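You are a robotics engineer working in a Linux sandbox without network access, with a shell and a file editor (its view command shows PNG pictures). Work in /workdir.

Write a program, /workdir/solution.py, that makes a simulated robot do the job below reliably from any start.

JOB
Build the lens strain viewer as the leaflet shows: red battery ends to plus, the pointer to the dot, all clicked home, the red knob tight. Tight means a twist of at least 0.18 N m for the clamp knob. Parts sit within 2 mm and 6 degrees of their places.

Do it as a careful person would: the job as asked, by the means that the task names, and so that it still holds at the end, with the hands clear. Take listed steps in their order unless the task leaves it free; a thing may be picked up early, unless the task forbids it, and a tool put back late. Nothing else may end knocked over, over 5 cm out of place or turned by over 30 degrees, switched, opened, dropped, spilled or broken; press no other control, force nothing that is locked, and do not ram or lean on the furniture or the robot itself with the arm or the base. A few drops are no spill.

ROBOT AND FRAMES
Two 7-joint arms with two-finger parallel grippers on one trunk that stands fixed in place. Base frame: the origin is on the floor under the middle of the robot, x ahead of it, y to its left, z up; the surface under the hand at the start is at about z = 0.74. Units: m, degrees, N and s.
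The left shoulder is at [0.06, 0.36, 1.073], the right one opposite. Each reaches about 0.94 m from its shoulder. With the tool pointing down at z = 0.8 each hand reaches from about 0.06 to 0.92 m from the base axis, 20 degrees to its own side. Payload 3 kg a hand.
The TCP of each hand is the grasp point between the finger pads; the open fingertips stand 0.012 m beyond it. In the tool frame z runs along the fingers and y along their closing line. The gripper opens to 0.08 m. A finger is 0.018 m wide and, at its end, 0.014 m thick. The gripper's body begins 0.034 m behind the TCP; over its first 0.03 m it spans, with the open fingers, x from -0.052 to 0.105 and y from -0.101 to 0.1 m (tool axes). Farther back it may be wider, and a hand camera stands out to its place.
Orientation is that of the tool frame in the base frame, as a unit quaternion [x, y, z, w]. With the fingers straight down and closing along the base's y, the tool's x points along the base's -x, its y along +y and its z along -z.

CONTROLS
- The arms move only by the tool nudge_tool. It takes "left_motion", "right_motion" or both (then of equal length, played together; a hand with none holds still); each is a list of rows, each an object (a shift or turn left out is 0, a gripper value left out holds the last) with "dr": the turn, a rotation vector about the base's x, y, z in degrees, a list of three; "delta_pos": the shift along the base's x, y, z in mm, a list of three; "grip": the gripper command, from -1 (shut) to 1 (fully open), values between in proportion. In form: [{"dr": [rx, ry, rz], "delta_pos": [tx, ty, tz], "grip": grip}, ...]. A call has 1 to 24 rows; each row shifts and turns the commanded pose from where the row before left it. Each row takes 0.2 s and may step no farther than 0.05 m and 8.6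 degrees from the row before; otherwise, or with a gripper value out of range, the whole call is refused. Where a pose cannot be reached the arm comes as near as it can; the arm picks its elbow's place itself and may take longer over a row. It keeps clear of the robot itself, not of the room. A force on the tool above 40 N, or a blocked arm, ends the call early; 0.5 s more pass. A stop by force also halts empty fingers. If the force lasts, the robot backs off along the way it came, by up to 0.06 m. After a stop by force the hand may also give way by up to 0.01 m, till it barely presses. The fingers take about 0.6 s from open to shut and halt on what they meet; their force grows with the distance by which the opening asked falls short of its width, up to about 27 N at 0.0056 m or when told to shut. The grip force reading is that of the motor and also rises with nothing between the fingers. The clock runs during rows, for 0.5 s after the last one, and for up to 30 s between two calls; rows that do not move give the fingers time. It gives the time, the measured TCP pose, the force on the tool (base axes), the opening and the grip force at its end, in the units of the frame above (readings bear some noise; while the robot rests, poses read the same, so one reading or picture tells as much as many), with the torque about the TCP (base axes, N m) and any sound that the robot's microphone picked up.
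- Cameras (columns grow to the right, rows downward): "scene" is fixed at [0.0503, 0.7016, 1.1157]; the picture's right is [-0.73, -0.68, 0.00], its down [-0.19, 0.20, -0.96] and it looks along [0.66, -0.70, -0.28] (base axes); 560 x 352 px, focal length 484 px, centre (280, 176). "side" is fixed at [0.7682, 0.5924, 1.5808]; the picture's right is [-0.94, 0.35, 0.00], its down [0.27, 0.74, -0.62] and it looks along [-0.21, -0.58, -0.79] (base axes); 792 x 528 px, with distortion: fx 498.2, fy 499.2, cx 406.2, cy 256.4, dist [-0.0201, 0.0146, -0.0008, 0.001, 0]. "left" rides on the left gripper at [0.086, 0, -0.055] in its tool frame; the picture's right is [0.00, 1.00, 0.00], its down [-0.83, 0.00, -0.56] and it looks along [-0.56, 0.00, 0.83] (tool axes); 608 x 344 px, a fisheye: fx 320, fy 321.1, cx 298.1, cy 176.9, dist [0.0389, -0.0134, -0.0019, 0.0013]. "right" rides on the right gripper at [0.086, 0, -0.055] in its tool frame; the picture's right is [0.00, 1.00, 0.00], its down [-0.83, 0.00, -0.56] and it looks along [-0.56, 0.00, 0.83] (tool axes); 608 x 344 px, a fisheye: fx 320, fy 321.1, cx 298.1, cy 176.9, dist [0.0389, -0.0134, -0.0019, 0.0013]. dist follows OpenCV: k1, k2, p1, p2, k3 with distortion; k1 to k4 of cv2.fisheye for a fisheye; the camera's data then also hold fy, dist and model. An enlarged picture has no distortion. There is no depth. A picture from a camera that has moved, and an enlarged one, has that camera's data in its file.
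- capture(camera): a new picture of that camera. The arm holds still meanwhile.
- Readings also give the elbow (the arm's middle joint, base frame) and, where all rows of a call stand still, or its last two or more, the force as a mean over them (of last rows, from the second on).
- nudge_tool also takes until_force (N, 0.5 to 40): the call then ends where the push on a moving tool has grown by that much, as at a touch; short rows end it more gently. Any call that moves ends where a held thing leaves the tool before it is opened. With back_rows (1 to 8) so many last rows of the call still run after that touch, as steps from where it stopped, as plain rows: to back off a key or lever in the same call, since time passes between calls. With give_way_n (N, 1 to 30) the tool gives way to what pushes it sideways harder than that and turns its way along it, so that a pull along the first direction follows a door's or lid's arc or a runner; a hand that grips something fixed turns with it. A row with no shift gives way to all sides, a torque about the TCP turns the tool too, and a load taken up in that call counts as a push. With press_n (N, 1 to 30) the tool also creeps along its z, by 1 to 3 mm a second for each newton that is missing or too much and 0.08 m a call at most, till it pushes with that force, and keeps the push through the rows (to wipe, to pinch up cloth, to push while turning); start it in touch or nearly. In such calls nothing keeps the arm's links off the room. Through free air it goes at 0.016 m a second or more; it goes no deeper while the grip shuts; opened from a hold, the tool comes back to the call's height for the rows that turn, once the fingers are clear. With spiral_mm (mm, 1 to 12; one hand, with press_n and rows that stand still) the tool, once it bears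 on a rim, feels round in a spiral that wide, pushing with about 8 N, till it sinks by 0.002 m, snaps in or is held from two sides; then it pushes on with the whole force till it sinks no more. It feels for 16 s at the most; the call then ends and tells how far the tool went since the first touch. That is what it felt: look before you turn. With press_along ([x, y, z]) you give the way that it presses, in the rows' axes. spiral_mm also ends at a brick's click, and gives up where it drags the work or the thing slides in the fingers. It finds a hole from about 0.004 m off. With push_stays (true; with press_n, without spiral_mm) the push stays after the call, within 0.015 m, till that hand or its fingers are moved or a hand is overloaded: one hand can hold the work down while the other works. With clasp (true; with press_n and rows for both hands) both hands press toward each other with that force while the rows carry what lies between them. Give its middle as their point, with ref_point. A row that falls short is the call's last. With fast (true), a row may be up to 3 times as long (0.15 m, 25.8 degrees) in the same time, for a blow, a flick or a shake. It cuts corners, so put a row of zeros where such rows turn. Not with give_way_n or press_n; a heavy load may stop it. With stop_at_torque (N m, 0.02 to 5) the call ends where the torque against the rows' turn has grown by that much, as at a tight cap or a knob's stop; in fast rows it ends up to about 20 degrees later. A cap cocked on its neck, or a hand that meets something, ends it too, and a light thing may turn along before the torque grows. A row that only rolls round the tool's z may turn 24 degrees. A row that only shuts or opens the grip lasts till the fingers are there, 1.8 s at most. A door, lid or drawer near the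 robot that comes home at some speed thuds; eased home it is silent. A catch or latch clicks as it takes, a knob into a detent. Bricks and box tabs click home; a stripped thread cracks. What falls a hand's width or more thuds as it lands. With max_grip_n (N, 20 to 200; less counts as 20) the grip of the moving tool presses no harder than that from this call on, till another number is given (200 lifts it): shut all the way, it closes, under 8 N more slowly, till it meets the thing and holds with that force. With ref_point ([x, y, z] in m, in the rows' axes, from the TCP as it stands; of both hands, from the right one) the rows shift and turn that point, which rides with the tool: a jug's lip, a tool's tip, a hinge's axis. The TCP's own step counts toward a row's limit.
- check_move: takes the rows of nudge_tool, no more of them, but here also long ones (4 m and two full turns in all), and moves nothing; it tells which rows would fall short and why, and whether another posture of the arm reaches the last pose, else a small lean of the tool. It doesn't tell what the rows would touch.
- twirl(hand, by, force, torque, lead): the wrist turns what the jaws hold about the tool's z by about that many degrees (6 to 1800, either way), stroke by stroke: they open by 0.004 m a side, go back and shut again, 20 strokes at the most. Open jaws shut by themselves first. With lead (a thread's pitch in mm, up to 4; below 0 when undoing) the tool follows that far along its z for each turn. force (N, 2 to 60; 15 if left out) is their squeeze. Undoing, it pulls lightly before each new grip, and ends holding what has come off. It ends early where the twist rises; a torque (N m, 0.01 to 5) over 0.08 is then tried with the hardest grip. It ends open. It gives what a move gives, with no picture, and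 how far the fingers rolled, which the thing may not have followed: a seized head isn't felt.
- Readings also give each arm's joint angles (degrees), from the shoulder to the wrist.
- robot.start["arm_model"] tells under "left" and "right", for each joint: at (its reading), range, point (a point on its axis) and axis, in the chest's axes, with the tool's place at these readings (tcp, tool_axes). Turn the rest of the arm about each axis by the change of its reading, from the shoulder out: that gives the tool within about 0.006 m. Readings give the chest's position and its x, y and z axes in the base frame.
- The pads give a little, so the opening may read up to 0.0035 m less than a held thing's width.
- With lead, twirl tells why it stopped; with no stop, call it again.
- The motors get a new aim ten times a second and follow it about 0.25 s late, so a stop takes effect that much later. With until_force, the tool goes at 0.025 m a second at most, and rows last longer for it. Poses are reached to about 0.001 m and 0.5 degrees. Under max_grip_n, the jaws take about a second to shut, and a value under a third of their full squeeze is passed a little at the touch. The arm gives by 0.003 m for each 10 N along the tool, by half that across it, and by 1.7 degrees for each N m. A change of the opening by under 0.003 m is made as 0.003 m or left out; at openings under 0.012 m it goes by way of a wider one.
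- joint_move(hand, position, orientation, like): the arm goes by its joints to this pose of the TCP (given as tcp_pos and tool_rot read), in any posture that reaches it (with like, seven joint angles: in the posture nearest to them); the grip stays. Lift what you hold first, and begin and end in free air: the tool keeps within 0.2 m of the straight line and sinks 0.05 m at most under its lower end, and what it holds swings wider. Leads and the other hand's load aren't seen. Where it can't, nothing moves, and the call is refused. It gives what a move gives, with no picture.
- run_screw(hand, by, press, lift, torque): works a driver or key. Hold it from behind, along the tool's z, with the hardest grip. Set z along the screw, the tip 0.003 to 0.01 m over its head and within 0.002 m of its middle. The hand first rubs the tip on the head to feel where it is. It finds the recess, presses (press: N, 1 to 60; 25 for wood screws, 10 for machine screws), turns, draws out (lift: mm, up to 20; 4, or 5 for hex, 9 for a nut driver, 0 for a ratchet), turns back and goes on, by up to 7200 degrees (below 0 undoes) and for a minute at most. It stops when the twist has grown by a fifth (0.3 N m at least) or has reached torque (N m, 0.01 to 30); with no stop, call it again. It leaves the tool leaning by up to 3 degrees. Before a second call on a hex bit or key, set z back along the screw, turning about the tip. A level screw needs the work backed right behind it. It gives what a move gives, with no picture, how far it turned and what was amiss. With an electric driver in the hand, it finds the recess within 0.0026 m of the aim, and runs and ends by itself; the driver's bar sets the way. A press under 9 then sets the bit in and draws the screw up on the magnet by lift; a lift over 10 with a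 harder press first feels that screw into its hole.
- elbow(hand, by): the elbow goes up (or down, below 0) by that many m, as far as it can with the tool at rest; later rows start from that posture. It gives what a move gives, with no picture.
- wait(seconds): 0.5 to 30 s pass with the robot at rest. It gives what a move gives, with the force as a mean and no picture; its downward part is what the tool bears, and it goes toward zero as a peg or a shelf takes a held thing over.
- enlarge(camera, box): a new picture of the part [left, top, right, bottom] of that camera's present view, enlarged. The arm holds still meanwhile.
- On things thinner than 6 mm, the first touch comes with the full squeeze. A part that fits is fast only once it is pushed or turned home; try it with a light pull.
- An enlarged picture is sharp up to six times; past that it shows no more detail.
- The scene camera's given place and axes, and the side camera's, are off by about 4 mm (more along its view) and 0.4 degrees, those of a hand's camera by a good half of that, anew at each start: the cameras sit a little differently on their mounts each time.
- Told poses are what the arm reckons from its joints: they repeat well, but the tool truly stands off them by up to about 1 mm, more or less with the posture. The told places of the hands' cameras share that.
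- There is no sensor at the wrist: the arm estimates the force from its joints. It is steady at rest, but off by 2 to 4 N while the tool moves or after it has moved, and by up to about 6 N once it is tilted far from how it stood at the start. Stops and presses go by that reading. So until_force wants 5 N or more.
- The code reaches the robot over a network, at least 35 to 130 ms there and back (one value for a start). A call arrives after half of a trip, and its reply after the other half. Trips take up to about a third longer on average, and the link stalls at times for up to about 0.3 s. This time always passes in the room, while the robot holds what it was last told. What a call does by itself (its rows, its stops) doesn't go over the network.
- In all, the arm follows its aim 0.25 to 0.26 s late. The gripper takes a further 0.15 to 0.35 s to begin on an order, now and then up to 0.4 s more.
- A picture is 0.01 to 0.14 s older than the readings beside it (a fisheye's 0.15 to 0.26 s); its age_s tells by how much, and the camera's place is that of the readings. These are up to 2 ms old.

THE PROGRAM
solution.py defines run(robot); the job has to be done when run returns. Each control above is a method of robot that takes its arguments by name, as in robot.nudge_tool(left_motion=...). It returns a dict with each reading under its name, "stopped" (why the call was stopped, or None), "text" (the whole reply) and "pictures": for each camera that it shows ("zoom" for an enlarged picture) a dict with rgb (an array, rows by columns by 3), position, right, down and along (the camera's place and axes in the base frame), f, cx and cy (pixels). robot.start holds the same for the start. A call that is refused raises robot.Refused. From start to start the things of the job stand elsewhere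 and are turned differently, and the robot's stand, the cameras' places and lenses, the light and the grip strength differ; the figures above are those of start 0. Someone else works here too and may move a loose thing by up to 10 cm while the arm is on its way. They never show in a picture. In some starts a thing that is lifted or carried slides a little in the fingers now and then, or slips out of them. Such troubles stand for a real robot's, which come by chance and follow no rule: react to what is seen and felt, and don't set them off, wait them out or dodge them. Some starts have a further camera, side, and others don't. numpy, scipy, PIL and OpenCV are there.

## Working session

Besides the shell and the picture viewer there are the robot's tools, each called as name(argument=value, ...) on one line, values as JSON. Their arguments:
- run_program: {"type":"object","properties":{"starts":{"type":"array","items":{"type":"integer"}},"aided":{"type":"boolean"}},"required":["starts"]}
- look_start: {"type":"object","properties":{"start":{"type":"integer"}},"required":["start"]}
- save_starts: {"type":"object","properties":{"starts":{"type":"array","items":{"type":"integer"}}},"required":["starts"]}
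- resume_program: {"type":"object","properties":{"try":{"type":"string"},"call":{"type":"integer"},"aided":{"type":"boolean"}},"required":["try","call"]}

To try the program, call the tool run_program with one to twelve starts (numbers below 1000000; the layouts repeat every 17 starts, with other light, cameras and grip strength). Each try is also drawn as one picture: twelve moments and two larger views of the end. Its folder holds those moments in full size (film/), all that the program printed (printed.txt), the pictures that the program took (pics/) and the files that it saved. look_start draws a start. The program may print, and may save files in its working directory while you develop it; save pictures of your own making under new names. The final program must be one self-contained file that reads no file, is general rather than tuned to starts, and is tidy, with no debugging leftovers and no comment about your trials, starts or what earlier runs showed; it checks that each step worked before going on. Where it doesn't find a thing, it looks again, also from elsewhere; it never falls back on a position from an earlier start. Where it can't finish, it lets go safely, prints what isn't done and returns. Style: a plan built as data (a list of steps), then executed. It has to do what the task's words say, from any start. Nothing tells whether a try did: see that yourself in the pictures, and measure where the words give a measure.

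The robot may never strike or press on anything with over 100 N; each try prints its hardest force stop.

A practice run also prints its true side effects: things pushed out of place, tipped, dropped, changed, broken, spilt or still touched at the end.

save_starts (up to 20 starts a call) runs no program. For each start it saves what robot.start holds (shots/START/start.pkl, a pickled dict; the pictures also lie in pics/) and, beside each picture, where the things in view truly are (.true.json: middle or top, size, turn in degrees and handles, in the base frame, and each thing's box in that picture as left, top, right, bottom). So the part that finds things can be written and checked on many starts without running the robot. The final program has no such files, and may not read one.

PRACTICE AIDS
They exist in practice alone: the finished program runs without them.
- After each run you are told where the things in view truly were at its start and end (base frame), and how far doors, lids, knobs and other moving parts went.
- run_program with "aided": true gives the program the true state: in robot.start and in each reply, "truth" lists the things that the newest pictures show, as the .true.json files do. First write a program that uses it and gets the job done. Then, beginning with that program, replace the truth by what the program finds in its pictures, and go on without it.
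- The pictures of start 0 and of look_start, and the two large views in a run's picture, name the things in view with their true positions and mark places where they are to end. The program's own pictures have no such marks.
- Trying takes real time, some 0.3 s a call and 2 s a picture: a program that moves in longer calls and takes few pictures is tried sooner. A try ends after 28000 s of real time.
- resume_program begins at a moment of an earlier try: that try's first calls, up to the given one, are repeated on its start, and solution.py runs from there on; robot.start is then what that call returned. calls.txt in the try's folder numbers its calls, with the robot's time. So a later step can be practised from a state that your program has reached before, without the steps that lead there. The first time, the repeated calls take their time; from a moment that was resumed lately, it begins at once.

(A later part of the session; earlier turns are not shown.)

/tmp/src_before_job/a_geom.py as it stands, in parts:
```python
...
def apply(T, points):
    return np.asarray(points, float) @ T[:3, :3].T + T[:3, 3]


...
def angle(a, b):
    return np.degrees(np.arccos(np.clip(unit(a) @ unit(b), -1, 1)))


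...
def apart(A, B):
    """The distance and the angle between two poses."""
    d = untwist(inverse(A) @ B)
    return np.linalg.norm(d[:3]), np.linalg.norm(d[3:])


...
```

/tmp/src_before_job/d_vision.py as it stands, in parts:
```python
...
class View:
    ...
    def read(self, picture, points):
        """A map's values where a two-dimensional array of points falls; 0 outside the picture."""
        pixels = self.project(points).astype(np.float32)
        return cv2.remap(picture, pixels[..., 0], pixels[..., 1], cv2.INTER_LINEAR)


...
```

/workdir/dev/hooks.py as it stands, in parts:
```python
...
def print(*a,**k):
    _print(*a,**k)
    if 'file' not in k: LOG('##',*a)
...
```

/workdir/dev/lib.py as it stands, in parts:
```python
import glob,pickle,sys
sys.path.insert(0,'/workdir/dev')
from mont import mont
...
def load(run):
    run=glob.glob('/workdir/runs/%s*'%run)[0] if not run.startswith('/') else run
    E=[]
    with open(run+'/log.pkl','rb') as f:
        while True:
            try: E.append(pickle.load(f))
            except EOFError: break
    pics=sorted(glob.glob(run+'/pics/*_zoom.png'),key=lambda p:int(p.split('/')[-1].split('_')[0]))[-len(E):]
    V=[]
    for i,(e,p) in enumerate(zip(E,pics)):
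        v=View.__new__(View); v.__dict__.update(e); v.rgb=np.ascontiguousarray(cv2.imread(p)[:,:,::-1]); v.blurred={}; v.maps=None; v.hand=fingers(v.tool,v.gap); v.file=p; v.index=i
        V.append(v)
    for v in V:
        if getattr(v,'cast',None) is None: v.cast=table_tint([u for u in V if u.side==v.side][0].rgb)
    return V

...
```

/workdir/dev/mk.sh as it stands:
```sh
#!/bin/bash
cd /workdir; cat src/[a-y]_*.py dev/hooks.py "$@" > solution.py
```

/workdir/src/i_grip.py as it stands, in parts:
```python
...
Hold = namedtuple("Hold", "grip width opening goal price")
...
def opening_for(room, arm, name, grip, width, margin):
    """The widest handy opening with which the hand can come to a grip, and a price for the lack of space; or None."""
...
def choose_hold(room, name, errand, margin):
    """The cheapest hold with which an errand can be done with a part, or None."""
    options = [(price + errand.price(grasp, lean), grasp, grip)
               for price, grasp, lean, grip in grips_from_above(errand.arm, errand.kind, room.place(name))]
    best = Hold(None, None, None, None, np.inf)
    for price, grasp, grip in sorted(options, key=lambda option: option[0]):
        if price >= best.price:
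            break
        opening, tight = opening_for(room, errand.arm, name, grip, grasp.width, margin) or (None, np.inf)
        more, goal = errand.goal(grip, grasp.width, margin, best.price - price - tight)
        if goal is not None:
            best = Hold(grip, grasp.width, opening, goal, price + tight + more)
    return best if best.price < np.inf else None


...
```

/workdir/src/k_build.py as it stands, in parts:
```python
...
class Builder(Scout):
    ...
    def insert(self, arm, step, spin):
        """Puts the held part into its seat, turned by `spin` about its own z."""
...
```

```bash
        if arm.feel(22 * way, 8, 3):
            if (tool[:3, 3] - arm.tool[:3, 3]) @ way > 3:
                arm.feel(-40 * way, 15, 5)
                self.survey()
                raise Trouble("the hand met something on its way down")
            arm.slide(-0.8 * way)
        arm.open_to(0)
        arm.rest()
        if not -4.5 < arm.gap - hold.width < 2:
            arm.open_to(hold.opening)
            raise Trouble("the fingers did not close on it as planned")
        del room.things[name]
        arm.load = Load(name, shape, inverse(hold.grip), hold.width)
        if arm.feel(25 * Z, 14, 4):
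            self.let_go(arm)
            raise Trouble("it does not come free")

    def sight_load(self, arm):
        """Measures how the part lies in the fingers; tells whether that worked."""
        load, kind = arm.load, kind_of(arm.load.name)
        view = arm.look(apply(arm.tool @ load.T, load.shape.middle), load.shape.reach + 10)

        def fitted(start):
            return fit(load.shape, start, [view], (2.5, 1.5, 0.8, 0.4), (2, 0.4, 2, 0.7, 5, 1), riding=[view.tool],
                       others=self.room.bodies())

        match = fitted(load.T)
        if match.share < 0.75:
            slips = [shift(x, 0, z + 6) @ turn(Y, a) @ shift(z=-6)
                     for x, z, a in product((-5, 0, 5), (-3, 0, 4, 8), (-24, -12, 0, 12, 24))]
            match = max([match] + [fitted(slip @ load.T) for slip in slips], key=lambda m: m.surplus)
        if match.share < 0.55:
            return False
        T = keyed([view], kind, view.tool @ match.T, []) if kind.shape is DIMMER else None
        arm.load = load._replace(T=match.T if T is None else inverse(view.tool) @ T)
        return True

    def let_go(self, arm):
        """Opens the fingers as far as there is space, records the part and lifts the hand off it."""
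        load, tool = arm.load, arm.tool
        opening = next((load.width + play for play in (16, 12, 8) if self.room.hand_space(tool, load.width + play) > 1),
                       load.width + 5)
        arm.load = None
        arm.open_to(opening)
        arm.rest(3)
        self.room.things[load.name] = (load.shape, tool @ load.T)
        arm.aim = arm.tool
        arm.feel(32 * Z, 12, 5)

    def set_down(self, arm, goal):
        self.go(arm, shift(z=22) @ goal @ inverse(arm.load.T))
        self.sight_load(arm)
        tool = shift(z=22) @ goal @ inverse(arm.load.T)
        if self.room.hand_space(shift(z=-21) @ tool, arm.gap) > 0:
            arm.move([tool], 5)
        if arm.feel(-34 * Z, 6):
            arm.slide(0.5 * Z)
        self.let_go(arm)

    # ---- building it in

    def insert(self, arm, step, spin):
        """Puts the held part into its seat, turned by `spin` about its own z."""
        self.approach(arm, step, spin)
        keyed_part = step.finish == "click" and kind_of(step.part).round and step.seat[2, 2] > 0.9
        for attempt, twisted in enumerate((0, 0, 9, -9, 18, -18) if keyed_part else (0, 0, 0, 0)):
            goal = self.sight_seat(arm, step, spin) @ turn(Z, twisted)
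            clicks = self.link.clicks
            if self.lower(arm, step, goal, feeling=attempt > 0):
                done = {"click": self.click_in, "rest": self.rest_in, "screw": self.screw_on}[step.finish]
                if done(arm, step, goal, clicks, attempt):
                    return self.confirm(arm, step, spin, goal)
            arm.aim = arm.tool
            arm.feel((step.entry + 6 - self.height(arm, goal)) * Z, 15, 3)
        raise Trouble("it does not go into its seat")

    def approach(self, arm, step, spin):
        """Brings the part high over its seat and makes sure of the housing from there."""
        for _ in range(3):
            self.go(arm, shift(z=step.entry + 60) @ self.seat(step) @ spin @ inverse(arm.load.T))
            view = arm.look(self.room.place("housing")[:3, 3], 125)
            if self.fit_housing([view], [(arm.load.shape, view.tool @ arm.load.T)]):
                return
            self.seek_housing(arm)
        raise Trouble("the housing does not show under the hand")

    def sight_seat(self, arm, step, spin):
        """Holds the part just over its seat, looks at both, and gives the pose at which the part is to end."""
        room = self.room
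        for _ in range(3):
            goal, before = self.seat(step) @ spin, arm.load.T
            tool = goal @ inverse(before)
            if room.hand_space(tool, arm.gap) < -1 or room.posture(arm, tool) is None \
                    or (step.finish == "screw" and angle(tool[:3, 2], -Z) > 3):
                raise Trouble("the hand can't bring it home with this grip")
            height = next(h for h in np.arange(step.entry + 12, 200, 3) if room.load_space(arm, shift(z=h) @ tool) > 10)
            if arm.follow([shift(z=height) @ tool], 8, until_force=10):
                raise Trouble("something is in the way over its seat")
            arm.rest(1)
            if not self.sight_load(arm):
                raise Trouble("it does not show well in the fingers")
            distance, turned = apart(before, arm.load.T)
            if distance > 5 or turned > 6:
                continue
            view = arm.look(goal[:3, 3], 90)
            shape, T = room.things[step.on]
            match = fit(shape, T, [view], (2.5, 1.5, 0.8, 0.4), (2, 2, 0.5, 0.02, 0.02, 1),
                        others=[*room.bodies(step.on), (arm.load.shape, view.tool @ arm.load.T)])
            if match.share > 0.5:
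                return match.T @ inverse(T) @ goal
            self.approach(arm, step, spin)
        raise Trouble(f"the {step.on} does not show well under it")

    @staticmethod
    def height(arm, goal):
        """How far the held part is above its goal."""
        return (arm.tool @ arm.load.T)[2, 3] - goal[2, 3]

    def lower(self, arm, step, goal, feeling):
        """Lowers the part till it touches; tells whether its seat has taken it."""
        above = shift(z=step.entry + 2.5) @ goal @ inverse(arm.load.T)
        if arm.follow([above], 3, until_force=8):
            return False
        arm.trim(above, free=Z)
        arm.feel(-(step.entry + 4) * Z)
        if feeling and self.height(arm, goal) > step.bite:
            arm.nudge([{"delta_pos": [0, 0, 0]}] * 4, press_n=9, spiral_mm=3, press_along=[0, 0, -1])
            arm.aim = arm.tool
        return self.height(arm, goal) <= step.bite

    def push(self, arm, depth, enough):
        """Pushes down, harder in turn, on something that has this far to go; tells whether it was enough."""
        level = arm.tool[2, 3] - depth
        for force in (16, 32):
            if not enough():
                arm.feel(-(max(arm.tool[2, 3] - level, 0) + 0.35 * force + 1.5) * Z, force, 0.8)
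                if arm.aim[2, 3] < arm.tool[2, 3] - 1:
                    arm.follow([shift(z=arm.tool[2, 3] - arm.aim[2, 3]) @ arm.aim], 3)
        return enough()

    def click_in(self, arm, step, goal, clicks, attempt):
        def clicked():
            return self.link.clicks > clicks

        if not self.push(arm, self.height(arm, goal), clicked):
            if attempt == 0 or not self.sight_load(arm) or self.height(arm, goal) > step.bite - 0.7:
                return False
        self.let_go(arm)
        if not clicked():
            shape, T = self.room.things[step.part]
            top = np.r_[self.room.middle(step.part)[:2], apply(T, shape.points)[:, 2].max()]
            arm.open_to(0)
            arm.move([frame(top + 30 * Z, -Z, arm.tool[:3, 0])], 10)
            arm.feel(-24 * Z)
            self.push(arm, T[2, 3] - goal[2, 3], clicked)
            arm.feel(32 * Z, 12, 5)
            if not clicked():
                raise Trouble("it does not click home")
        self.fast.add(step.part)
        return True

    def rest_in(self, arm, step, goal, clicks, attempt):
        if not self.push(arm, self.height(arm, goal), lambda: self.height(arm, goal) < 1.2):
            return False
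        self.let_go(arm)
        return True

    def screw_on(self, arm, step, goal, clicks, attempt):
        load, arm.load = arm.load, None
        self.fast.add(step.part)
        self.room.things[step.part] = (load.shape, goal)
        tight = False
        for _ in range(8):
            reply = self.link.call("twirl", hand=arm.side, by=900, force=15, torque=KNOB_TORQUE, lead=THREAD_PITCH)
            arm.aim = arm.tool
            tight = "torque asked" in str(reply["stopped"]) and reply["fingers rolled"] < 30
            if tight:
                break
        arm.feel(32 * Z, 12, 5)
        if not tight:
            raise Lost("it does not come tight")
        return True

    def confirm(self, arm, step, spin, goal):
        """Makes sure by pictures that the part sits where it should, and records it as built in."""
        room, shape = self.room, kind_of(step.part).shape

        def sits(views, goal):
            match = fit(shape, goal, views, (2.5, 1.5, 0.8, 0.4), (2, 2, 2, 3, 3, 3), others=room.bodies(step.part))
            distance = np.linalg.norm(apply(match.T, shape.middle) - apply(goal, shape.middle))
            return match.share > 0.55 and distance < 2 and angle(match.T[:3, 2], goal[:3, 2]) < 5

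        point = apply(goal, shape.middle)
        if not sits([arm.look(point, shape.reach + 15)], goal):
            views = list(self.look_round(arm, point, 200, 110, 2, step.part))
            self.fit_housing(views)
            if not sits(views, self.seat(step) @ spin):
                raise (Lost if step.part in self.fast else Trouble)("it does not sit in its seat")
        room.things[step.part] = (shape, self.seat(step) @ spin)
        room.built.append(step.part)
E
cat > src/l_plan.py <<'E'


# ---------------------------------------------------------------- the plan, in the leaflet's order

KNOB_TORQUE = 0.27  # N m, with a margin over the 0.18 asked for, since the wrist's reading is rough
THREAD_PITCH = 1.0

# seat: the part's pose in the housing's frame. on: the thing that takes it. entry: how far over the seat the two
# begin to fit closely. bite: from how far over the seat the part is surely guided. finish: how it goes home.
Step = namedtuple("Step", "part seat on entry bite finish")
PLAN = [
    Step("battery 1", frame((-37, -28.5, -12.5), -Y), "housing", 19.5, 7.5, "click"),
    Step("battery 2", frame((-37, 28.5, -12.5), -Y), "housing", 19.5, 7.5, "click"),
    Step("cover", shift(-37, 0, -3.3) @ turn(Z, 90), "housing", 3.3, 2.4, "click"),
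    Step("dimmer knob", shift(33, -66, -0.3) @ turn(Z, 180), "housing", 9, 6, "click"),
    Step("lamp", shift(31, 0, 7.6), "housing", 7.8, 6.7, "click"),
    Step("diffuser cup", shift(31), "housing", 7.7, 5, "rest"),
    Step("teal ring", shift(31, 0, 19), "diffuser cup", 9, 6, "rest"),
    Step("column", shift(31, 68, -16.4), "housing", 16.4, 12, "click"),
    Step("filter arm", shift(31, 68, 79.8) @ turn(Z, -90), "column", 23, 18, "rest"),
    Step("clamp knob", shift(31, 68, 103.8), "column", 15, 10, "screw"),
    Step("yellow ring", shift(31, 0, 81.8), "filter arm", 8, 5, "rest"),
    Step("eyepiece", shift(31, 0, 93.8), "yellow ring", 7, 4, "rest"),
]


def run(robot):
    builder = Builder(robot)
    for number, step in enumerate(PLAN):
        if not builder.build(step):
            print("Not done:", ", ".join(left.part for left in PLAN[number:]))
            break
        print(f"{step.part}: built in")
    try:
        builder.park()
    except Trouble as trouble:
        print(f"The hands are not back at rest: {trouble}")
E
cat > dev/hooks.py <<'E'

# ---- dev hooks (not in the final program)
import pickle, os, time, sys
np.set_printoptions(precision=1,suppress=True,linewidth=220)
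DEV=dict(calls=0,looks=0,tag='',b=None,start=None,resume=None,t0=time.time())
NM={'battery':'battery','cover':'battery cover','dimmer knob':'dimmer knob','lamp':'lamp module','diffuser cup':'diffuser cup','teal ring':'teal filter ring','column':'square column','filter arm':'filter arm','clamp knob':'clamp knob','yellow ring':'yellow filter ring','eyepiece':'eyepiece'}
_LOGF=open('log.txt','w')
def LOG(*a): print('[%d %.0f]'%(DEV['calls'],DEV['b'].link.reading['clock'] if DEV['b'] else 0),*a,file=_LOGF,flush=True)
_print=print
def print(*a,**k):
    _print(*a,**k)
    if 'file' not in k: LOG('##',*a)
def vs_truth(name,T):
    kind=kind_of(name); c=apply(T,kind.shape.middle-[0,0,3.9*(kind.shape is LAMP)]); L=[t for t in DEV['b'].link.reading.get('truth') or [] if t['name']==NM[kind.name]]
    s='at %s tilt %.0f yaw %.0f'%(c.round(),angle(T[:3,2],Z),heading(T[:3,0]))
    if not L: return s
    t=min(L,key=lambda t:np.linalg.norm(np.array(t['centre'])*1000-c)); return s+' | err %s true tilt %s yaw %.0f'%((c-np.array(t['centre'])*1000).round(1),t['tilt'],t['yaw'])
_look=Arm.look
def _logged_look(self,point,radius):
    v=_look(self,point,radius); DEV['calls']+=1; b=DEV['b']
    e=dict(tag=DEV['tag']+':'+sys._getframe(1).f_code.co_name,side=self.side,T=v.T,tool=v.tool,gap=self.gap,f=v.f,centre=v.centre,mount=self.mount,point=np.array(point),radius=radius,call=DEV['calls'],cast=v.cast,
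           clock=self.link.reading['clock'],truth=self.link.reading.get('truth'),joints=self.joints,load=self.load and (self.load.name,self.load.T),things={n:T for n,(s,T) in b.room.things.items()},area=b.room.area)
    with open('log.pkl','ab') as f: pickle.dump(e,f)
    v.index=DEV['looks']; DEV['looks']+=1
    return v
Arm.look=_logged_look
_call=Link.call
def _logged_call(self,name,**k):
    try: r=_call(self,name,**k)
    finally: DEV['calls']+=1
    odd=[l for l in r['text'].split('\n') if 'leant' in l or l.startswith('heard') or (l.startswith('stopped') and 'as much as was asked' not in l)]
    if odd or name=='twirl' or 'spiral_mm' in k: LOG('    !',name,[l for l in r['text'].split('\n') if not l.startswith(('left','right','chest','clock','truth','stops so'))])
    return r
Link.call=_logged_call
_fit=fit
def fit(shape,start,views,*a,**k):
    m=_fit(shape,start,views,*a,**k); f=sys._getframe(1); who=f.f_code.co_name
    if who=='<genexpr>': who=f.f_back.f_code.co_name
    if who in('pick','sight_seat','sits','fit_housing') or (who=='fitted' and f.f_back.f_code.co_name=='sight_load' and start is f.f_back.f_locals['load'].T):
        LOG('    fit',who,'#'+','.join(str(v.index) for v in views),'%.2f'%m.share,np.r_[apply(m.T,shape.middle)-apply(start,shape.middle),untwist(m.T@inverse(start))[3:]])
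    return m
def wrapm(cls,name,after=None,before=None):
    f=getattr(cls,name)
    def g(self,*a,**k):
        if before: before(self,*a,**k)
        t=time.process_time(); r=f(self,*a,**k)
        if after: after(self,r,time.process_time()-t,*a,**k)
        return r
    setattr(cls,name,g)
def _init(self,r,t,robot):
    DEV['b']=self
    if DEV['resume']:
        st=DEV['resume']; SHP={'housing':HOUSING,'left board':LEFT_BOARD,'right board':RIGHT_BOARD,'leaflet':LEAFLET}
        self.room.things={n:(SHP.get(n) or kind_of(n).shape,T) for n,T in st['things'].items()}; self.room.area=st['area']; self.room.built=list(st['built']); DEV['calls']=st['calls']
        for a in self.arms:
            a.mount,a.cast,a.aim=st['arms'][a.side]; self.calibrated.add(a)
            if a.side in st['parked']: self.parked.add(a)
def _pre_init(self,robot):
    if DEV['resume']:
        for k in('arm_model','pictures'): robot.start[k]=DEV['resume']['start'][k]
    DEV['start']=dict(robot.start)
wrapm(Builder,'__init__',_init,_pre_init)
def _save(self,step):
    DEV['tag']=step.part; LOG('=====',step.part,'real %.0f'%(time.time()-DEV['t0']))
    pickle.dump(dict(things={n:T for n,(s,T) in self.room.things.items()},area=self.room.area,built=self.room.built,calls=DEV['calls'],parked=[a.side for a in self.parked],
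        arms={a.side:(a.mount,a.cast,a.aim) for a in self.arms},start=DEV['start']),open('state_%s.pkl'%step.part.replace(' ','_'),'wb'))
wrapm(Builder,'fetch',before=_save)
wrapm(Scout,'calibrate',lambda s,r,t,arm,v:LOG('  calibrate',arm.side,r,untwist(arm.mount),untwist(s.room.place('housing'))))
wrapm(Scout,'spot',lambda s,r,t,name,v,h:LOG('  spot',name,h,'#%d..'%v[0].index,'%.0fs'%t,vs_truth(name,s.room.place(name)) if name in s.room.things else 'MISSING'))
wrapm(Scout,'inspect',lambda s,r,t,name:LOG('  inspect',name,r and '#'+','.join(str(v.index) for v in r),'%.0fs'%t,vs_truth(name,s.room.place(name)) if r else 'MISSING'))
wrapm(Builder,'choose',lambda s,r,t,step,m:LOG('  choose',type(r[0]).__name__,r[0].arm.side,'%.0fs price %.0f play %.0f tilt %.0f>%.0f'%(t,r[1].price,r[1].opening-r[1].width,angle((s.room.place(r[0].name)@r[1].grip)[:3,2],-Z),angle((r[1].goal@r[1].grip)[:3,2],-Z)),'goal',r[1].goal[:3,3].round(),'tilt %.0f'%angle(r[1].goal[:3,2],Z)))
wrapm(Builder,'pick',lambda s,r,t,arm,name,h,v:LOG('  picked gap %.1f/%.1f'%(arm.gap,h.width)))
wrapm(Builder,'lower',lambda s,r,t,arm,step,goal,feeling:LOG('  lower',r,'height %.1f'%s.height(arm,goal),'off',((arm.tool@arm.load.T)[:2,3]-goal[:2,3]),arm.reading('force')))
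wrapm(Builder,'push',lambda s,r,t,arm,d,e:LOG('  push',r,'from %.1f'%d,arm.tool[:3,3],arm.reading('force')))
wrapm(Builder,'confirm',lambda s,r,t,arm,step,spin,goal:LOG('  confirmed',vs_truth(step.part,s.room.place(step.part))))
def resume(path):
    """dev/r.py calls this; then resume_program at the call number that the state holds"""
    DEV['resume']=st=pickle.load(open(path,'rb')); PLAN[:]=[s for s in PLAN if s.part not in st['built']]
E
dev/mk.sh && python -c "
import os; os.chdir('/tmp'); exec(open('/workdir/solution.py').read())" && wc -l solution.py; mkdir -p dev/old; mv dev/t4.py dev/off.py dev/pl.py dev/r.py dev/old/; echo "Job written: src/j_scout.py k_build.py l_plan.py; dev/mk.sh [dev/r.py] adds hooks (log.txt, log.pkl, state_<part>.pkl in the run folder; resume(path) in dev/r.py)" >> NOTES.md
```

```text
1912 solution.py
```

run_program(starts=[15], aided=true)

```text
start 15: the program ran to its end; ended at 876 s after 525 calls; force stops 0; side effects: none; picture: runs/029_start15/film.png
truly, at the start (base frame, m): diffuser cup middle [0.489, -0.202, 0.766], turned 102.0 degrees; teal filter ring middle [0.467, -0.317, 0.756], turned -93.0 degrees; filter arm middle [0.655, 0.381, 0.771], turned -88.0 degrees; yellow filter ring middle [0.71, -0.093, 0.757], turned -88.0 degrees; eyepiece middle [0.669, -0.274, 0.766], turned -44.0 degrees; battery middle [0.704, 0.276, 0.759], turned 171.0 degrees; battery middle [0.493, 0.228, 0.759], turned -28.0 degrees; battery cover middle [0.559, 0.413, 0.761], turned -111.0 degrees; lamp module middle [0.713, -0.196, 0.763], turned 19.0 degrees; square column middle [0.654, 0.259, 0.821], turned -88.0 degrees; clamp knob middle [0.634, -0.108, 0.759], turned -72.0 degrees; dimmer knob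 middle [0.735, -0.285, 0.753], turned 45.0 degrees; left strain viewer parts board middle [0.581, 0.336, 0.755], turned -88.0 degrees; right strain viewer parts board middle [0.599, -0.225, 0.75], turned -90.0 degrees; viewer housing middle [0.629, 0.055, 0.764], turned -90.0 degrees
truly, at the end (base frame, m): diffuser cup middle [0.66, 0.056, 0.792], turned 94.0 degrees; teal filter ring middle [0.66, 0.056, 0.804], turned -50.0 degrees; filter arm middle [0.659, 0.083, 0.87], turned -90.0 degrees; yellow filter ring middle [0.66, 0.056, 0.87], turned -121.0 degrees; eyepiece middle [0.66, 0.056, 0.886], turned -43.0 degrees; battery middle [0.592, 0.027, 0.766], turned -90.0 degrees; battery middle [0.591, 0.084, 0.766], turned -90.0 degrees; battery cover middle [0.592, 0.056, 0.783], turned -90.0 degrees; lamp module middle [0.66, 0.056, 0.79], turned 90.0 degrees; square column middle [0.659, 0.124, 0.829], turned -90.0 degrees; clamp knob middle [0.659, 0.124, 0.89], turned -89.0 degrees; dimmer knob middle [0.662, -0.01, 0.786], turned -93.0 degrees
solution.py:1231: RuntimeWarning: invalid value encountered in scalar subtract
  more, goal = errand.goal(grip, grasp.width, margin, best.price - price - tight)
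battery 1: built in
battery 2: built in
cover: built in
dimmer knob: built in
lamp: built in
diffuser cup: built in
teal ring: built in
column: built in
filter arm: built in
clamp knob: built in
yellow ring: built in
eyepiece: built in
```

```bash
cd /workdir && cut -c1-170 runs/029_start15/log.txt
```

```text
[17 21]   calibrate left True [ 0.1  0.6  3.4  0.   0.1 -0.2] [629.4  54.8 778.1   0.    0.    0. ]
[43 58]   calibrate right True [-0.3 -0.4  2.7  0.3 -0.1 -0. ] [629.1  55.2 778.2   0.    0.    0.1]
[52 70]   spot column [20] #0.. 0s at [654. 259. 821.] tilt 0 yaw 2 | err [ 0.  -0.4 -0. ] true tilt 0 yaw -88
[52 70]   spot filter arm [20] #0.. 6s at [655. 381. 770.] tilt 1 yaw -88 | err [-0.1 -0.2 -1.5] true tilt 0 yaw -88
[52 70]   spot cover [20] #0.. 2s at [559. 412. 759.] tilt 1 yaw 69 | err [-0.3 -0.8 -1.7] true tilt 0 yaw -111
[52 70]   spot battery 1 [20] #0.. 6s at [704. 276. 759.] tilt 90 yaw -101 | err [ 0.3 -0.3  0. ] true tilt 0 yaw 171
[52 70]   spot battery 2 [20] #0.. 5s at [493. 228. 759.] tilt 90 yaw -32 | err [-0.1  0.4  0.3] true tilt 0 yaw -28
[52 70]   spot eyepiece [20] #0.. 3s at [ 669. -274.  765.] tilt 1 yaw 0 | err [ 0.1  0.1 -1.1] true tilt 0 yaw -44
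[52 70]   spot teal ring [20] #0.. 7s at [ 467. -317.  756.] tilt 23 yaw -15 | err [ 0.4 -0.4 -0.2] true tilt 22 yaw -93
[52 70]   spot yellow ring [20] #0.. 2s at [710. -93. 757.] tilt 28 yaw 90 | err [-0.4 -0.1  0.2] true tilt 27 yaw -88
[52 70]   spot diffuser cup [20] #0.. 2s at [ 489. -202.  766.] tilt 0 yaw 128 | err [ 0.1 -0.  -0.1] true tilt 0 yaw 102
[52 70]   spot clamp knob [20] #0.. 2s at [ 634. -108.  758.] tilt 3 yaw -0 | err [-0.1  0.2 -0.6] true tilt 0 yaw -72
[52 70]   spot lamp [20] #0.. 2s at [ 713. -196.  763.] tilt 2 yaw 121 | err [-0.1  0.3 -0.4] true tilt 0 yaw 19
[52 70]   spot dimmer knob [20] #0.. 6s at [ 735. -285.  752.] tilt 43 yaw -161 | err [ 0.4  0.2 -0.5] true tilt 43 yaw 45
[52 70] ===== battery 1 real 85
[63 115]   inspect battery 1 #16,17 1s at [705. 275. 759.] tilt 90 yaw -102 | err [ 1.1 -0.7 -0.3] true tilt 0 yaw 171
[63 115]   choose Building left 2s price 42 play 18 tilt 18>18 goal [592.  27. 766.] tilt 90
[68 121]     fit pick #18 1.00 [ 0.6  0.1  1.  -0.1 -0.3 -0.2]
[68 121]     fit pick #18,16,17 0.95 [-0.1  0.   0.1 -0.1 -0.4  0. ]
[73 129]   picked gap 12.9/14.0
[78 135]     fit fit_housing #19 0.98 [ 0.3 -0.7 -0.  -0.   0.  -0.1]
[81 139]     fit fitted #20 0.99 [ 0.6  0.1 -0.7  0.  -0.   0.1]
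[82 139]     fit sight_seat #21 0.92 [ 0.1  0.  -0.2  0.   0.  -0. ]
[87 145]   lower True height 6.9 off [0.2 0.8] [ 1.9  0.5 -0.9]
[88 149]     ! nudge_tool ['heard: snap', "stopped in row 18 (left hand): the force on the tool changed by as much as was asked; the commanded pose now lies on the row's 
[88 149]   push True from 6.9 [592.7  29.1 776.2] [0.5 0.9 0.8]
[92 154]     fit sits #22 0.90 [ 0.6  0.1  1.2 -0.4 -0.  -0.5]
[92 154]   confirmed at [592.  26. 766.] tilt 90 yaw 0 | err [ 0.4 -0.  -0.4] true tilt 0 yaw -90
[92 154] ## battery 1: built in
[92 154] ===== battery 2 real 137
[98 159]   inspect battery 2 #23,24 1s at [494. 229. 759.] tilt 89 yaw 148 | err [ 1.1  0.1 -0.3] true tilt 9 yaw -28
[98 159]   choose Building left 0s price 2 play 18 tilt 1>0 goal [592.  83. 766.] tilt 90
[102 164]     fit pick #25 1.00 [-0.3  0.1  0.3 -0.1 -0.2 -0.3]
[102 164]     fit pick #25,23,24 0.98 [ 0.  -0.  -0.   0.   0.1 -0.3]
[107 171]   picked gap 13.3/14.0
[110 174]     fit fit_housing #26 0.83 [ 0.   0.3 -0.  -0.   0.   0. ]
[113 177]     fit fitted #27 1.00 [ 0.7  0.  -0.3  0.   0.4  0.1]
[114 177]     fit sight_seat #28 0.79 [-0.  -0.1 -0.3  0.  -0.  -0. ]
[117 182]   lower False height 10.4 off [ 0.6 -0.4] [ 1.2  1.3 -1.8]
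[121 185]     fit fitted #29 1.00 [ 0.7  0.  -0.5  0.   0.5  0.1]
[122 185]     fit sight_seat #30 0.77 [-0.1  0.2 -0.2  0.   0.  -0. ]
[129 199]     ! nudge_tool ['the left tool went since the first touch: [0.0002, 0.0021, -0.0079]', 'stopped in row 4 (left hand): it sank and bears again, or is held from
[129 199]   lower True height 2.6 off [0.1 1.9] [-0.8  1.   1.1]
[131 207]     ! nudge_tool ['heard: snap', "stopped in row 20 (left hand): the force on the tool changed by as much as was asked; the commanded pose now lies on the row's
[131 207]   push True from 2.6 [592.6  84.1 772.9] [-0.7  2.6  1.7]
[135 211]     fit sits #31 0.94 [ 0.6  0.3  0.8  0.4  0.  -0.3]
[135 211]   confirmed at [592.  83. 766.] tilt 90 yaw 0 | err [ 0.4 -0.7 -0.4] true tilt 9 yaw -90
[135 211] ## battery 2: built in
[135 211] ===== cover real 194
[142 220]   inspect cover #32,33 1s at [559. 413. 760.] tilt 1 yaw 69 | err [-0.2 -0.3 -1.4] true tilt 0 yaw -111
[142 220]   choose Building left 0s price 5 play 18 tilt 1>0 goal [592.  55. 775.] tilt 0
[146 223]     fit pick #34 0.92 [ 0.3 -0.5  0.2  0.4  1.   0. ]
[146 223]     fit pick #34,32,33 0.84 [ 0.1 -0.1  0.1  0.2  0.2 -0. ]
[152 232]   picked gap 7.0/8.0
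[157 240]     fit fit_housing #35 0.68 [-0.2  0.1 -0.  -0.   0.  -0.1]
[160 243]     fit fitted #36 0.72 [-0.   0.1  1.6 -0.  -1.1 -0.2]
[161 243]     fit sight_seat #37 0.83 [ 0.2 -0.1 -0.3  0.   0.   0.1]
[168 253]   lower True height 1.2 off [ 0.1 -0.5] [-0.7  1.2  4.3]
[169 255]     ! nudge_tool ['heard: snap', "stopped in row 9 (left hand): the force on the tool changed by as much as was asked; the commanded pose now lies on the row's 
[169 255]   push True from 1.2 [592.3  54.7 795.6] [-0.5  1.5 -1.2]
[173 259]     fit sits #38 0.98 [-0.2  0.1 -1.1 -0.   0.2 -0.1]
[173 259]   confirmed at [592.  55. 783.] tilt 0 yaw 90 | err [ 0.2 -0.   0.5] true tilt 0 yaw -90
[173 259] ## cover: built in
[173 259] ===== dimmer knob real 234
[183 272]   inspect dimmer knob #39,40 1s at [ 736. -285.  753.] tilt 43 yaw -57 | err [0.6 0.4 0.2] true tilt 43 yaw 45
[183 272]   choose Building right 0s price 34 play 18 tilt 25>18 goal [662. -11. 778.] tilt 0
[187 278]     fit pick #41 0.98 [-0.1 -0.4 -0.3 -0.2  0.4  0.2]
[187 278]     fit pick #41,39,40 0.92 [-0.  -0.1  0.1  0.1 -0.1 -0.1]
[197 290]   picked gap 23.1/24.0
[200 296]     fit fit_housing #42 0.98 [-0.5  0.1  0.  -0.   0.   0.1]
[203 300]     fit fitted #43 1.00 [-0.1 -0.1  0.1  0.   0.6 -0. ]
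[204 300]     fit sight_seat #44 1.00 [-0.1  0.1 -0.   0.   0.  -0.1]
[207 304]   lower True height 1.2 off [0.3 0.2] [-1.9  1.3  0.7]
[209 311]     ! nudge_tool ['heard: snap']
[210 312]   push True from 1.2 [663.3  -9.  795.3] [-2.8  0.7  3. ]
[214 317]     fit sits #45 1.00 [-0.1 -0.2 -0.4  0.1  0.   0. ]
[214 317]   confirmed at [662. -11. 786.] tilt 0 yaw -180 | err [-0.3  0.  -0.2] true tilt 0 yaw -93
[214 317] ## dimmer knob: built in
[214 317] ===== lamp real 281
[220 322]   inspect lamp #46,47 1s at [ 713. -196.  763.] tilt 1 yaw -71 | err [ 0.3  0.2 -0.4] true tilt 0 yaw 19
[220 322]   choose Building right 0s price 3 play 18 tilt 1>0 goal [660.  55. 786.] tilt 0
[224 330]     fit pick #48 1.00 [-0.1 -0.4 -0.5  0.3  0.2  0. ]
[224 330]     fit pick #48,46,47 0.89 [-0.5 -0.1 -0.   0.4  0.5  0. ]
[230 338]   picked gap 24.5/26.0
[233 341]     fit fit_housing #49 0.99 [ 0.5  0.2 -0.  -0.   0.   0. ]
[236 345]     fit fitted #50 1.00 [-0.8 -0.2  0.4 -0.1 -0.1 -0. ]
[237 345]     fit sight_seat #51 0.88 [ 0.  -0.  -0.3 -0.   0.   0. ]
[239 348]   lower True height 5.9 off [0.4 0.8] [ 0.1  1.8 -0.2]
[241 356]     ! nudge_tool ['heard: snap']
[242 358]   push True from 5.9 [659.8  55.5 800. ] [2.1 3.  1.3]
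[246 362]     fit sits #52 1.00 [ 0.2  0.5  0.5  0.2 -0.2  0. ]
[246 362]   confirmed at [660.  55. 789.] tilt 0 yaw 0 | err [ 0.2 -0.8 -0.9] true tilt 0 yaw 90
[246 362] ## lamp: built in
[246 362] ===== diffuser cup real 321
[253 371]   inspect diffuser cup #53,54 1s at [ 489. -202.  766.] tilt 1 yaw 129 | err [0.4 0.4 0.3] true tilt 0 yaw 102
[253 371]   choose Building right 0s price 1 play 18 tilt 1>0 goal [660.  55. 778.] tilt 0
[257 377]     fit pick #55 1.00 [ 0.1 -0.3 -0.1  0.7 -0.1 -0. ]
[257 377]     fit pick #55,53,54 1.00 [ 0.  -0.  -0.  -0.3 -0.  -0. ]
[266 388]   picked gap 44.8/46.0
[270 392]     fit fit_housing #56 0.91 [-0.   0.1  0.   0.   0.   0. ]
[273 395]     fit fitted #57 1.00 [ 0.6 -0.2  0.6 -0.1 -1.  -0. ]
[274 395]     fit sight_seat #58 0.78 [ 0.1  0.1 -0.2 -0.   0.  -0. ]
[276 399]   lower True height -0.0 off [0.4 0.1] [-1.   0.1  4.4]
[276 399]   push True from -0.0 [661.1  56.2 800.5] [-1.   0.1  4.4]
[280 404]     fit sits #59 0.99 [ 0.3  0.2 -0.7 -0.2  0.4 -0. ]
[280 404]   confirmed at [660.  55. 792.] tilt 0 yaw 120 | err [ 0.2 -0.6  0.1] true tilt 0 yaw 94
[280 404] ## diffuser cup: built in
[280 404] ===== teal ring real 356
[287 413]   inspect teal ring #60,61 1s at [ 468. -317.  756.] tilt 22 yaw -15 | err [0.6 0.  0.2] true tilt 22 yaw -93
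[287 413]   choose Building right 0s price 9 play 18 tilt 16>6 goal [660.  55. 797.] tilt 0
[291 421]     fit pick #62 0.99 [ 0.2 -0.2 -0.4 -0.2  0.1 -0.1]
[291 421]     fit pick #62,60,61 0.97 [-0.  -0.1 -0.2 -0.2  0.2 -0.1]
[296 429]   picked gap 53.9/55.0
[301 434]     fit fit_housing #63 0.90 [ 0.  0. -0. -0.  0. -0.]
[304 438]     fit fitted #64 0.99 [ 0.2 -0.2  0.5 -0.  -0.5 -0. ]
[305 438]     fit sight_seat #65 0.92 [ 0.2  0.3  0.1  0.   0.  -0. ]
[307 441]   lower True height -0.3 off [0.3 0. ] [0.  0.  4.4]
[307 441]   push True from -0.3 [661.3  56.5 811.3] [0.  0.  4.4]
[311 446]     fit sits #66 0.99 [ 0.7  0.1  0.9 -0.   0.1 -0. ]
[311 446]   confirmed at [660.  55. 803.] tilt 0 yaw 30 | err [-0.7 -0.6 -0.6] true tilt 0 yaw -50
[311 446] ## teal ring: built in
[311 446] ===== column real 395
[320 458]   inspect column #67,68 1s at [654. 259. 821.] tilt 0 yaw 2 | err [ 0.3 -0.4 -0.5] true tilt 0 yaw -88
[320 458]   choose Building left 0s price 3 play 18 tilt 0>0 goal [660. 123. 762.] tilt 0
[324 462]     fit pick #69 0.86 [ 0.2  0.2  0.4 -0.1 -0.  -0.5]
[324 462]     fit pick #69,67,68 0.90 [ 0.1 -0.1 -0.1 -0.   0.1 -0.9]
[334 473]   picked gap 10.1/10.0
[338 476]     fit fit_housing #70 0.89 [ 0.1 -0.1  0.  -0.   0.  -0. ]
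[341 479]     fit fitted #71 0.88 [ 0.8  0.1 -0.   0.  -0.7  0.1]
[342 479]     fit sight_seat #72 0.99 [ 0.2  0.1  0.   0.   0.  -0. ]
[345 485]   lower True height 1.6 off [0.5 0. ] [-1.2  1.  -0.4]
[348 493]     ! nudge_tool ['heard: snap']
[349 494]   push True from 1.6 [660.9 122.1 874.8] [-0.9  0.7  2.6]
[353 498]     fit sits #73 0.92 [ 0.  -0.1 -0.4 -0.1  0.1  0.1]
[353 498]   confirmed at [660. 123. 829.] tilt 0 yaw 0 | err [0.3 0.2 0.2] true tilt 0 yaw -90
[353 498] ## column: built in
[353 498] ===== filter arm real 448
[361 509]   inspect filter arm #74,75 1s at [655. 381. 770.] tilt 0 yaw -88 | err [ 0.2 -0.3 -1. ] true tilt 0 yaw -88
[361 509]   choose Building left 0s price 3 play 18 tilt 0>0 goal [660. 123. 858.] tilt 0
[365 513]     fit pick #76 0.86 [ 0.1 -0.4 -0.2 -0.1  0.1 -0.1]
[365 513]     fit pick #76,74,75 0.85 [ 0.  -0.   0.   0.   0.1  0. ]
[370 520]   picked gap 24.5/25.2
[374 524]     fit fit_housing #77 0.93 [ 0.   0.   0.  -0.   0.  -0.1]
[377 527]     fit fitted #78 0.86 [-0.3  0.   0.9  0.   0.2 -0. ]
[378 527]     fit sight_seat #79 0.83 [ 0.2  0.1 -0.  -0.   0.   0.1]
[385 537]   lower True height 0.0 off [-0. -0.] [-1.3 -1.   2. ]
[385 537]   push True from 0.0 [660.7 123.6 881.7] [-1.3 -1.   2. ]
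[389 541]     fit sits #80 0.77 [ 0.2 -0.8 -1.9  1.7 -0.1 -0.2]
[395 547]     fit fit_housing #81,82 0.88 [ 0.2 -0.2  0.  -0.   0.  -0. ]
[395 547]     fit sits #81,82 0.76 [ 0.   0.1 -1.2  1.7  1.1 -0.1]
[395 547]   confirmed at [661.  82. 870.] tilt 0 yaw -90 | err [ 0.6 -0.1  0.7] true tilt 2 yaw -90
[395 547] ## filter arm: built in
[395 547] ===== clamp knob real 494
[404 564]   inspect clamp knob #83,84 1s at [ 634. -108.  759.] tilt 2 yaw -0 | err [-0.1  0.4 -0.3] true tilt 0 yaw -72
[404 564]   choose Building right 0s price 1 play 18 tilt 2>0 goal [661. 123. 882.] tilt 0
[408 569]     fit pick #85 1.00 [ 1.   0.1 -0.7  0.   0.8 -0. ]
[408 569]     fit pick #85,83,84 0.93 [ 0.3 -0.2  0.1 -0.   1.4 -0. ]
[413 577]   picked gap 26.6/28.0
[417 581]     fit fit_housing #86 0.99 [-0.3  0.3  0.  -0.  -0.   0.1]
[420 584]     fit fitted #87 0.96 [-0.4 -0.1  0.4 -0.1 -0.4 -0. ]
[421 584]     fit sight_seat #88 0.79 [ 0.3 -0.  -0.   0.  -0.  -0. ]
[426 591]   lower True height 5.2 off [-0.   0.3] [ 0.3  1.4 -0.5]
[427 655]     ! twirl ['fingers rolled: 900.0', 'strokes: 7']
[428 722]     ! twirl ['fingers rolled: 900.0', 'strokes: 7']
[429 760]     ! twirl ['fingers rolled: 345.0', 'strokes: 5', 'stopped: the twist at the wrist rose to the torque asked for']
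[430 773]     ! twirl ['fingers rolled: 1.0', 'strokes: 2', 'stopped: the twist at the wrist rose to the torque asked for']
[432 775]     fit sits #89 1.00 [-1.9  1.7 -0.7 -1.3 -0.3 -0. ]
[438 782]     fit fit_housing #90,91 0.97 [-0.8  0.4 -0.  -0.   0.   0.4]
[438 782]     fit sits #90,91 0.94 [-0.  -0.2 -0.5  0.3  1.   0. ]
[438 782]   confirmed at [659. 124. 890.] tilt 0 yaw 0 | err [-0.   0.  -0.5] true tilt 0 yaw -89
[438 782] ## clamp knob: built in
[438 782] ===== yellow ring real 778
[444 789]   inspect yellow ring #92,93 1s at [710. -93. 757.] tilt 27 yaw 90 | err [-0.4 -0.2  0.3] true tilt 27 yaw -88
[444 789]   choose Building right 0s price 7 play 18 tilt 27>0 goal [659.  56. 860.] tilt 0
[448 793]     fit pick #94 0.98 [ 0.4  0.3 -0.5  0.3 -0.4  0.2]
[448 793]     fit pick #94,92,93 0.93 [ 0.3  0.2 -0.4  0.2 -0.2  0.1]
[457 804]   picked gap 50.8/52.0
[461 808]     fit fit_housing #95 0.99 [ 0.4 -0.2 -0.  -0.   0.  -0. ]
[464 811]     fit fitted #96 1.00 [ 0.  -0.1 -0.3  0.  -0.2  0. ]
[465 811]     fit sight_seat #97 0.80 [-0.1  0.6 -0.  -0.  -0.   0.3]
[472 818]   lower False height 6.3 off [-0.   0.5] [-1.2  0.9 -2.7]
[476 820]     fit fitted #98 1.00 [ 0.1 -0.  -0.1  0.1  0.   0. ]
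[477 820]     fit sight_seat #99 0.82 [ 0.   0.5 -0.  -0.  -0.   0.3]
[484 827]   lower True height -0.1 off [0.3 0. ] [-1.3  0.8  1.7]
[484 827]   push True from -0.1 [660.3  56.6 881. ] [-1.3  0.8  1.7]
[488 832]     fit sits #100 1.00 [ 0.4  0.2 -0.5 -0.1  0.3  0. ]
[488 832]   confirmed at [660.  56. 869.] tilt 0 yaw 57 | err [-0.2 -0.2 -0.6] true tilt 0 yaw -121
[488 832] ## yellow ring: built in
[488 832] ===== eyepiece real 820
[494 839]   inspect eyepiece #101,102 1s at [ 669. -274.  766.] tilt 1 yaw 0 | err [ 0.2  0.3 -0.2] true tilt 0 yaw -44
[494 839]   choose Building right 0s price 0 play 18 tilt 1>0 goal [660.  56. 872.] tilt 0
[498 844]     fit pick #103 0.97 [ 0.4 -0.  -0.4  0.6  0.1 -0. ]
[498 844]     fit pick #103,101,102 0.90 [ 0.3 -0.2 -0.2  0.5  0.2 -0. ]
[504 853]   picked gap 46.5/48.0
[507 857]     fit fit_housing #104 0.98 [-0.2  0.3  0.   0.  -0.   0. ]
[510 860]     fit fitted #105 0.98 [-0.3 -0.2  0.1  0.1 -0.5  0. ]
[511 860]     fit sight_seat #106 0.91 [ 0.7  0.1 -0.  -0.   0.   0. ]
[518 867]   lower True height -0.4 off [ 0.3 -0.1] [-0.9  1.8  1.4]
[518 867]   push True from -0.4 [660.1  56.  902.2] [-0.9  1.8  1.4]
[522 872]     fit sits #107 0.99 [ 0.2 -0.2 -0.2 -0.1  0.1 -0. ]
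[522 872]   confirmed at [660.  56. 886.] tilt 0 yaw 0 | err [-0.4  0.1 -0.1] true tilt 0 yaw -43
[522 872] ## eyepiece: built in
```

```bash
cd /workdir && cat > dev/sub.py <<'E'
def sub(p,a,b):
    p='/workdir/'+p; s=open(p).read(); assert s.count(a)==1,(p,s.count(a),a); open(p,'w').write(s.replace(a,b))
E
cat > dev/sm.py <<'E'
"""compact summary of run logs: python dev/sm.py 030 031 ..."""
import sys,glob,re
for r in sys.argv[1:]:
  for d in sorted(glob.glob('/workdir/runs/%s*'%r)):
    L=open(d+'/log.txt').read().split('\n'); out=[]; part=''; built=0; real=''
    for l in L:
        m=re.match(r'\[(\d+) (\d+)\]\s+(.*)',l)
        if not m: continue
        c,t,s=m.groups(); keep=None
        if s.startswith('====='): part=s[6:].split(' real')[0]; real=s.split('real')[1]
        elif s.startswith('##'):
            if 'built in' in s and 'does not' not in s: built+=1
            else: keep=s
        elif 'MISSING' in s or 'False' in s: keep=s.split(' [')[0] if s.startswith(('push','calib')) else re.sub(r'\] \[.*',']',s)
        elif s.startswith('choose'):
            if 'Moving' in s or float(re.search(r'price (\S+)',s).group(1))>55: keep=s
        elif s.startswith('!'):
            if 'leant' in s or ('stopped' in s and 'as was asked' not in s and 'torque asked' not in s and 'it sank' not in s) or ('heard' in s and 'heard: snap' not in s): keep=s[:200]
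        elif s.startswith('fit'):
            w=s.split(); v=[float(x) for x in re.search(r'\[(.*)\]',s).group(1).split()]
            if float(w[3])<0.62 or max(map(abs,v[:3]))>2.2 or max(map(abs,v[3:]))>4: keep=s
        elif s.startswith(('inspect','spot','confirmed')) and 'err' in s:
            v=[float(x) for x in re.search(r'err \[(.*?)\]',s).group(1).split()]; a,b=re.findall(r'tilt (\d+)',s)
            if max(map(abs,v))>(3.5 if s.startswith('spot') else 2) or (abs(int(a)-int(b))>8 and 'batt' not in s+part): keep=s
        if keep: out.append('  %s %s| %s'%(c,part[:7],re.sub(r'\s+',' ',keep)))
    print(d.split('/')[-1],'built',built,'real',real); print('\n'.join(out[:40]))
    p=open(d+'/printed.txt').read()
    if 'Traceback' in p: print(p[-700:])
E
python - <<'E'
import sys; sys.path.insert(0,'/workdir/dev')
from sub import sub
sub('src/i_grip.py','''        opening, tight = opening_for(room, errand.arm, name, grip, grasp.width, margin) or (None, np.inf)
        more, goal = errand.goal(grip, grasp.width, margin, best.price - price - tight)
        if goal is not None:
            best = Hold(grip, grasp.width, opening, goal, price + tight + more)
''','''        way = opening_for(room, errand.arm, name, grip, grasp.width, margin)
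        if way:
            opening, tight = way
            more, goal = errand.goal(grip, grasp.width, margin, best.price - price - tight)
            if goal is not None:
                best = Hold(grip, grasp.width, opening, goal, price + tight + more)
''')
sub('src/k_build.py','''            distance = np.linalg.norm(apply(match.T, shape.middle) - apply(goal, shape.middle))
            return match.share > 0.55 and distance < 2 and angle(match.T[:3, 2], goal[:3, 2]) < 5
''','''            return match.share > 0.5 and apart(match.T, goal)[0] < 2.5 and angle(match.T[:3, 2], goal[:3, 2]) < 5
''')
E
dev/mk.sh; python dev/sm.py 029
```

```text
029_start15 built 12 real  820
  117 battery| lower False height 10.4 off [ 0.6 -0.4]
  472 yellow | lower False height 6.3 off [-0. 0.5]
```

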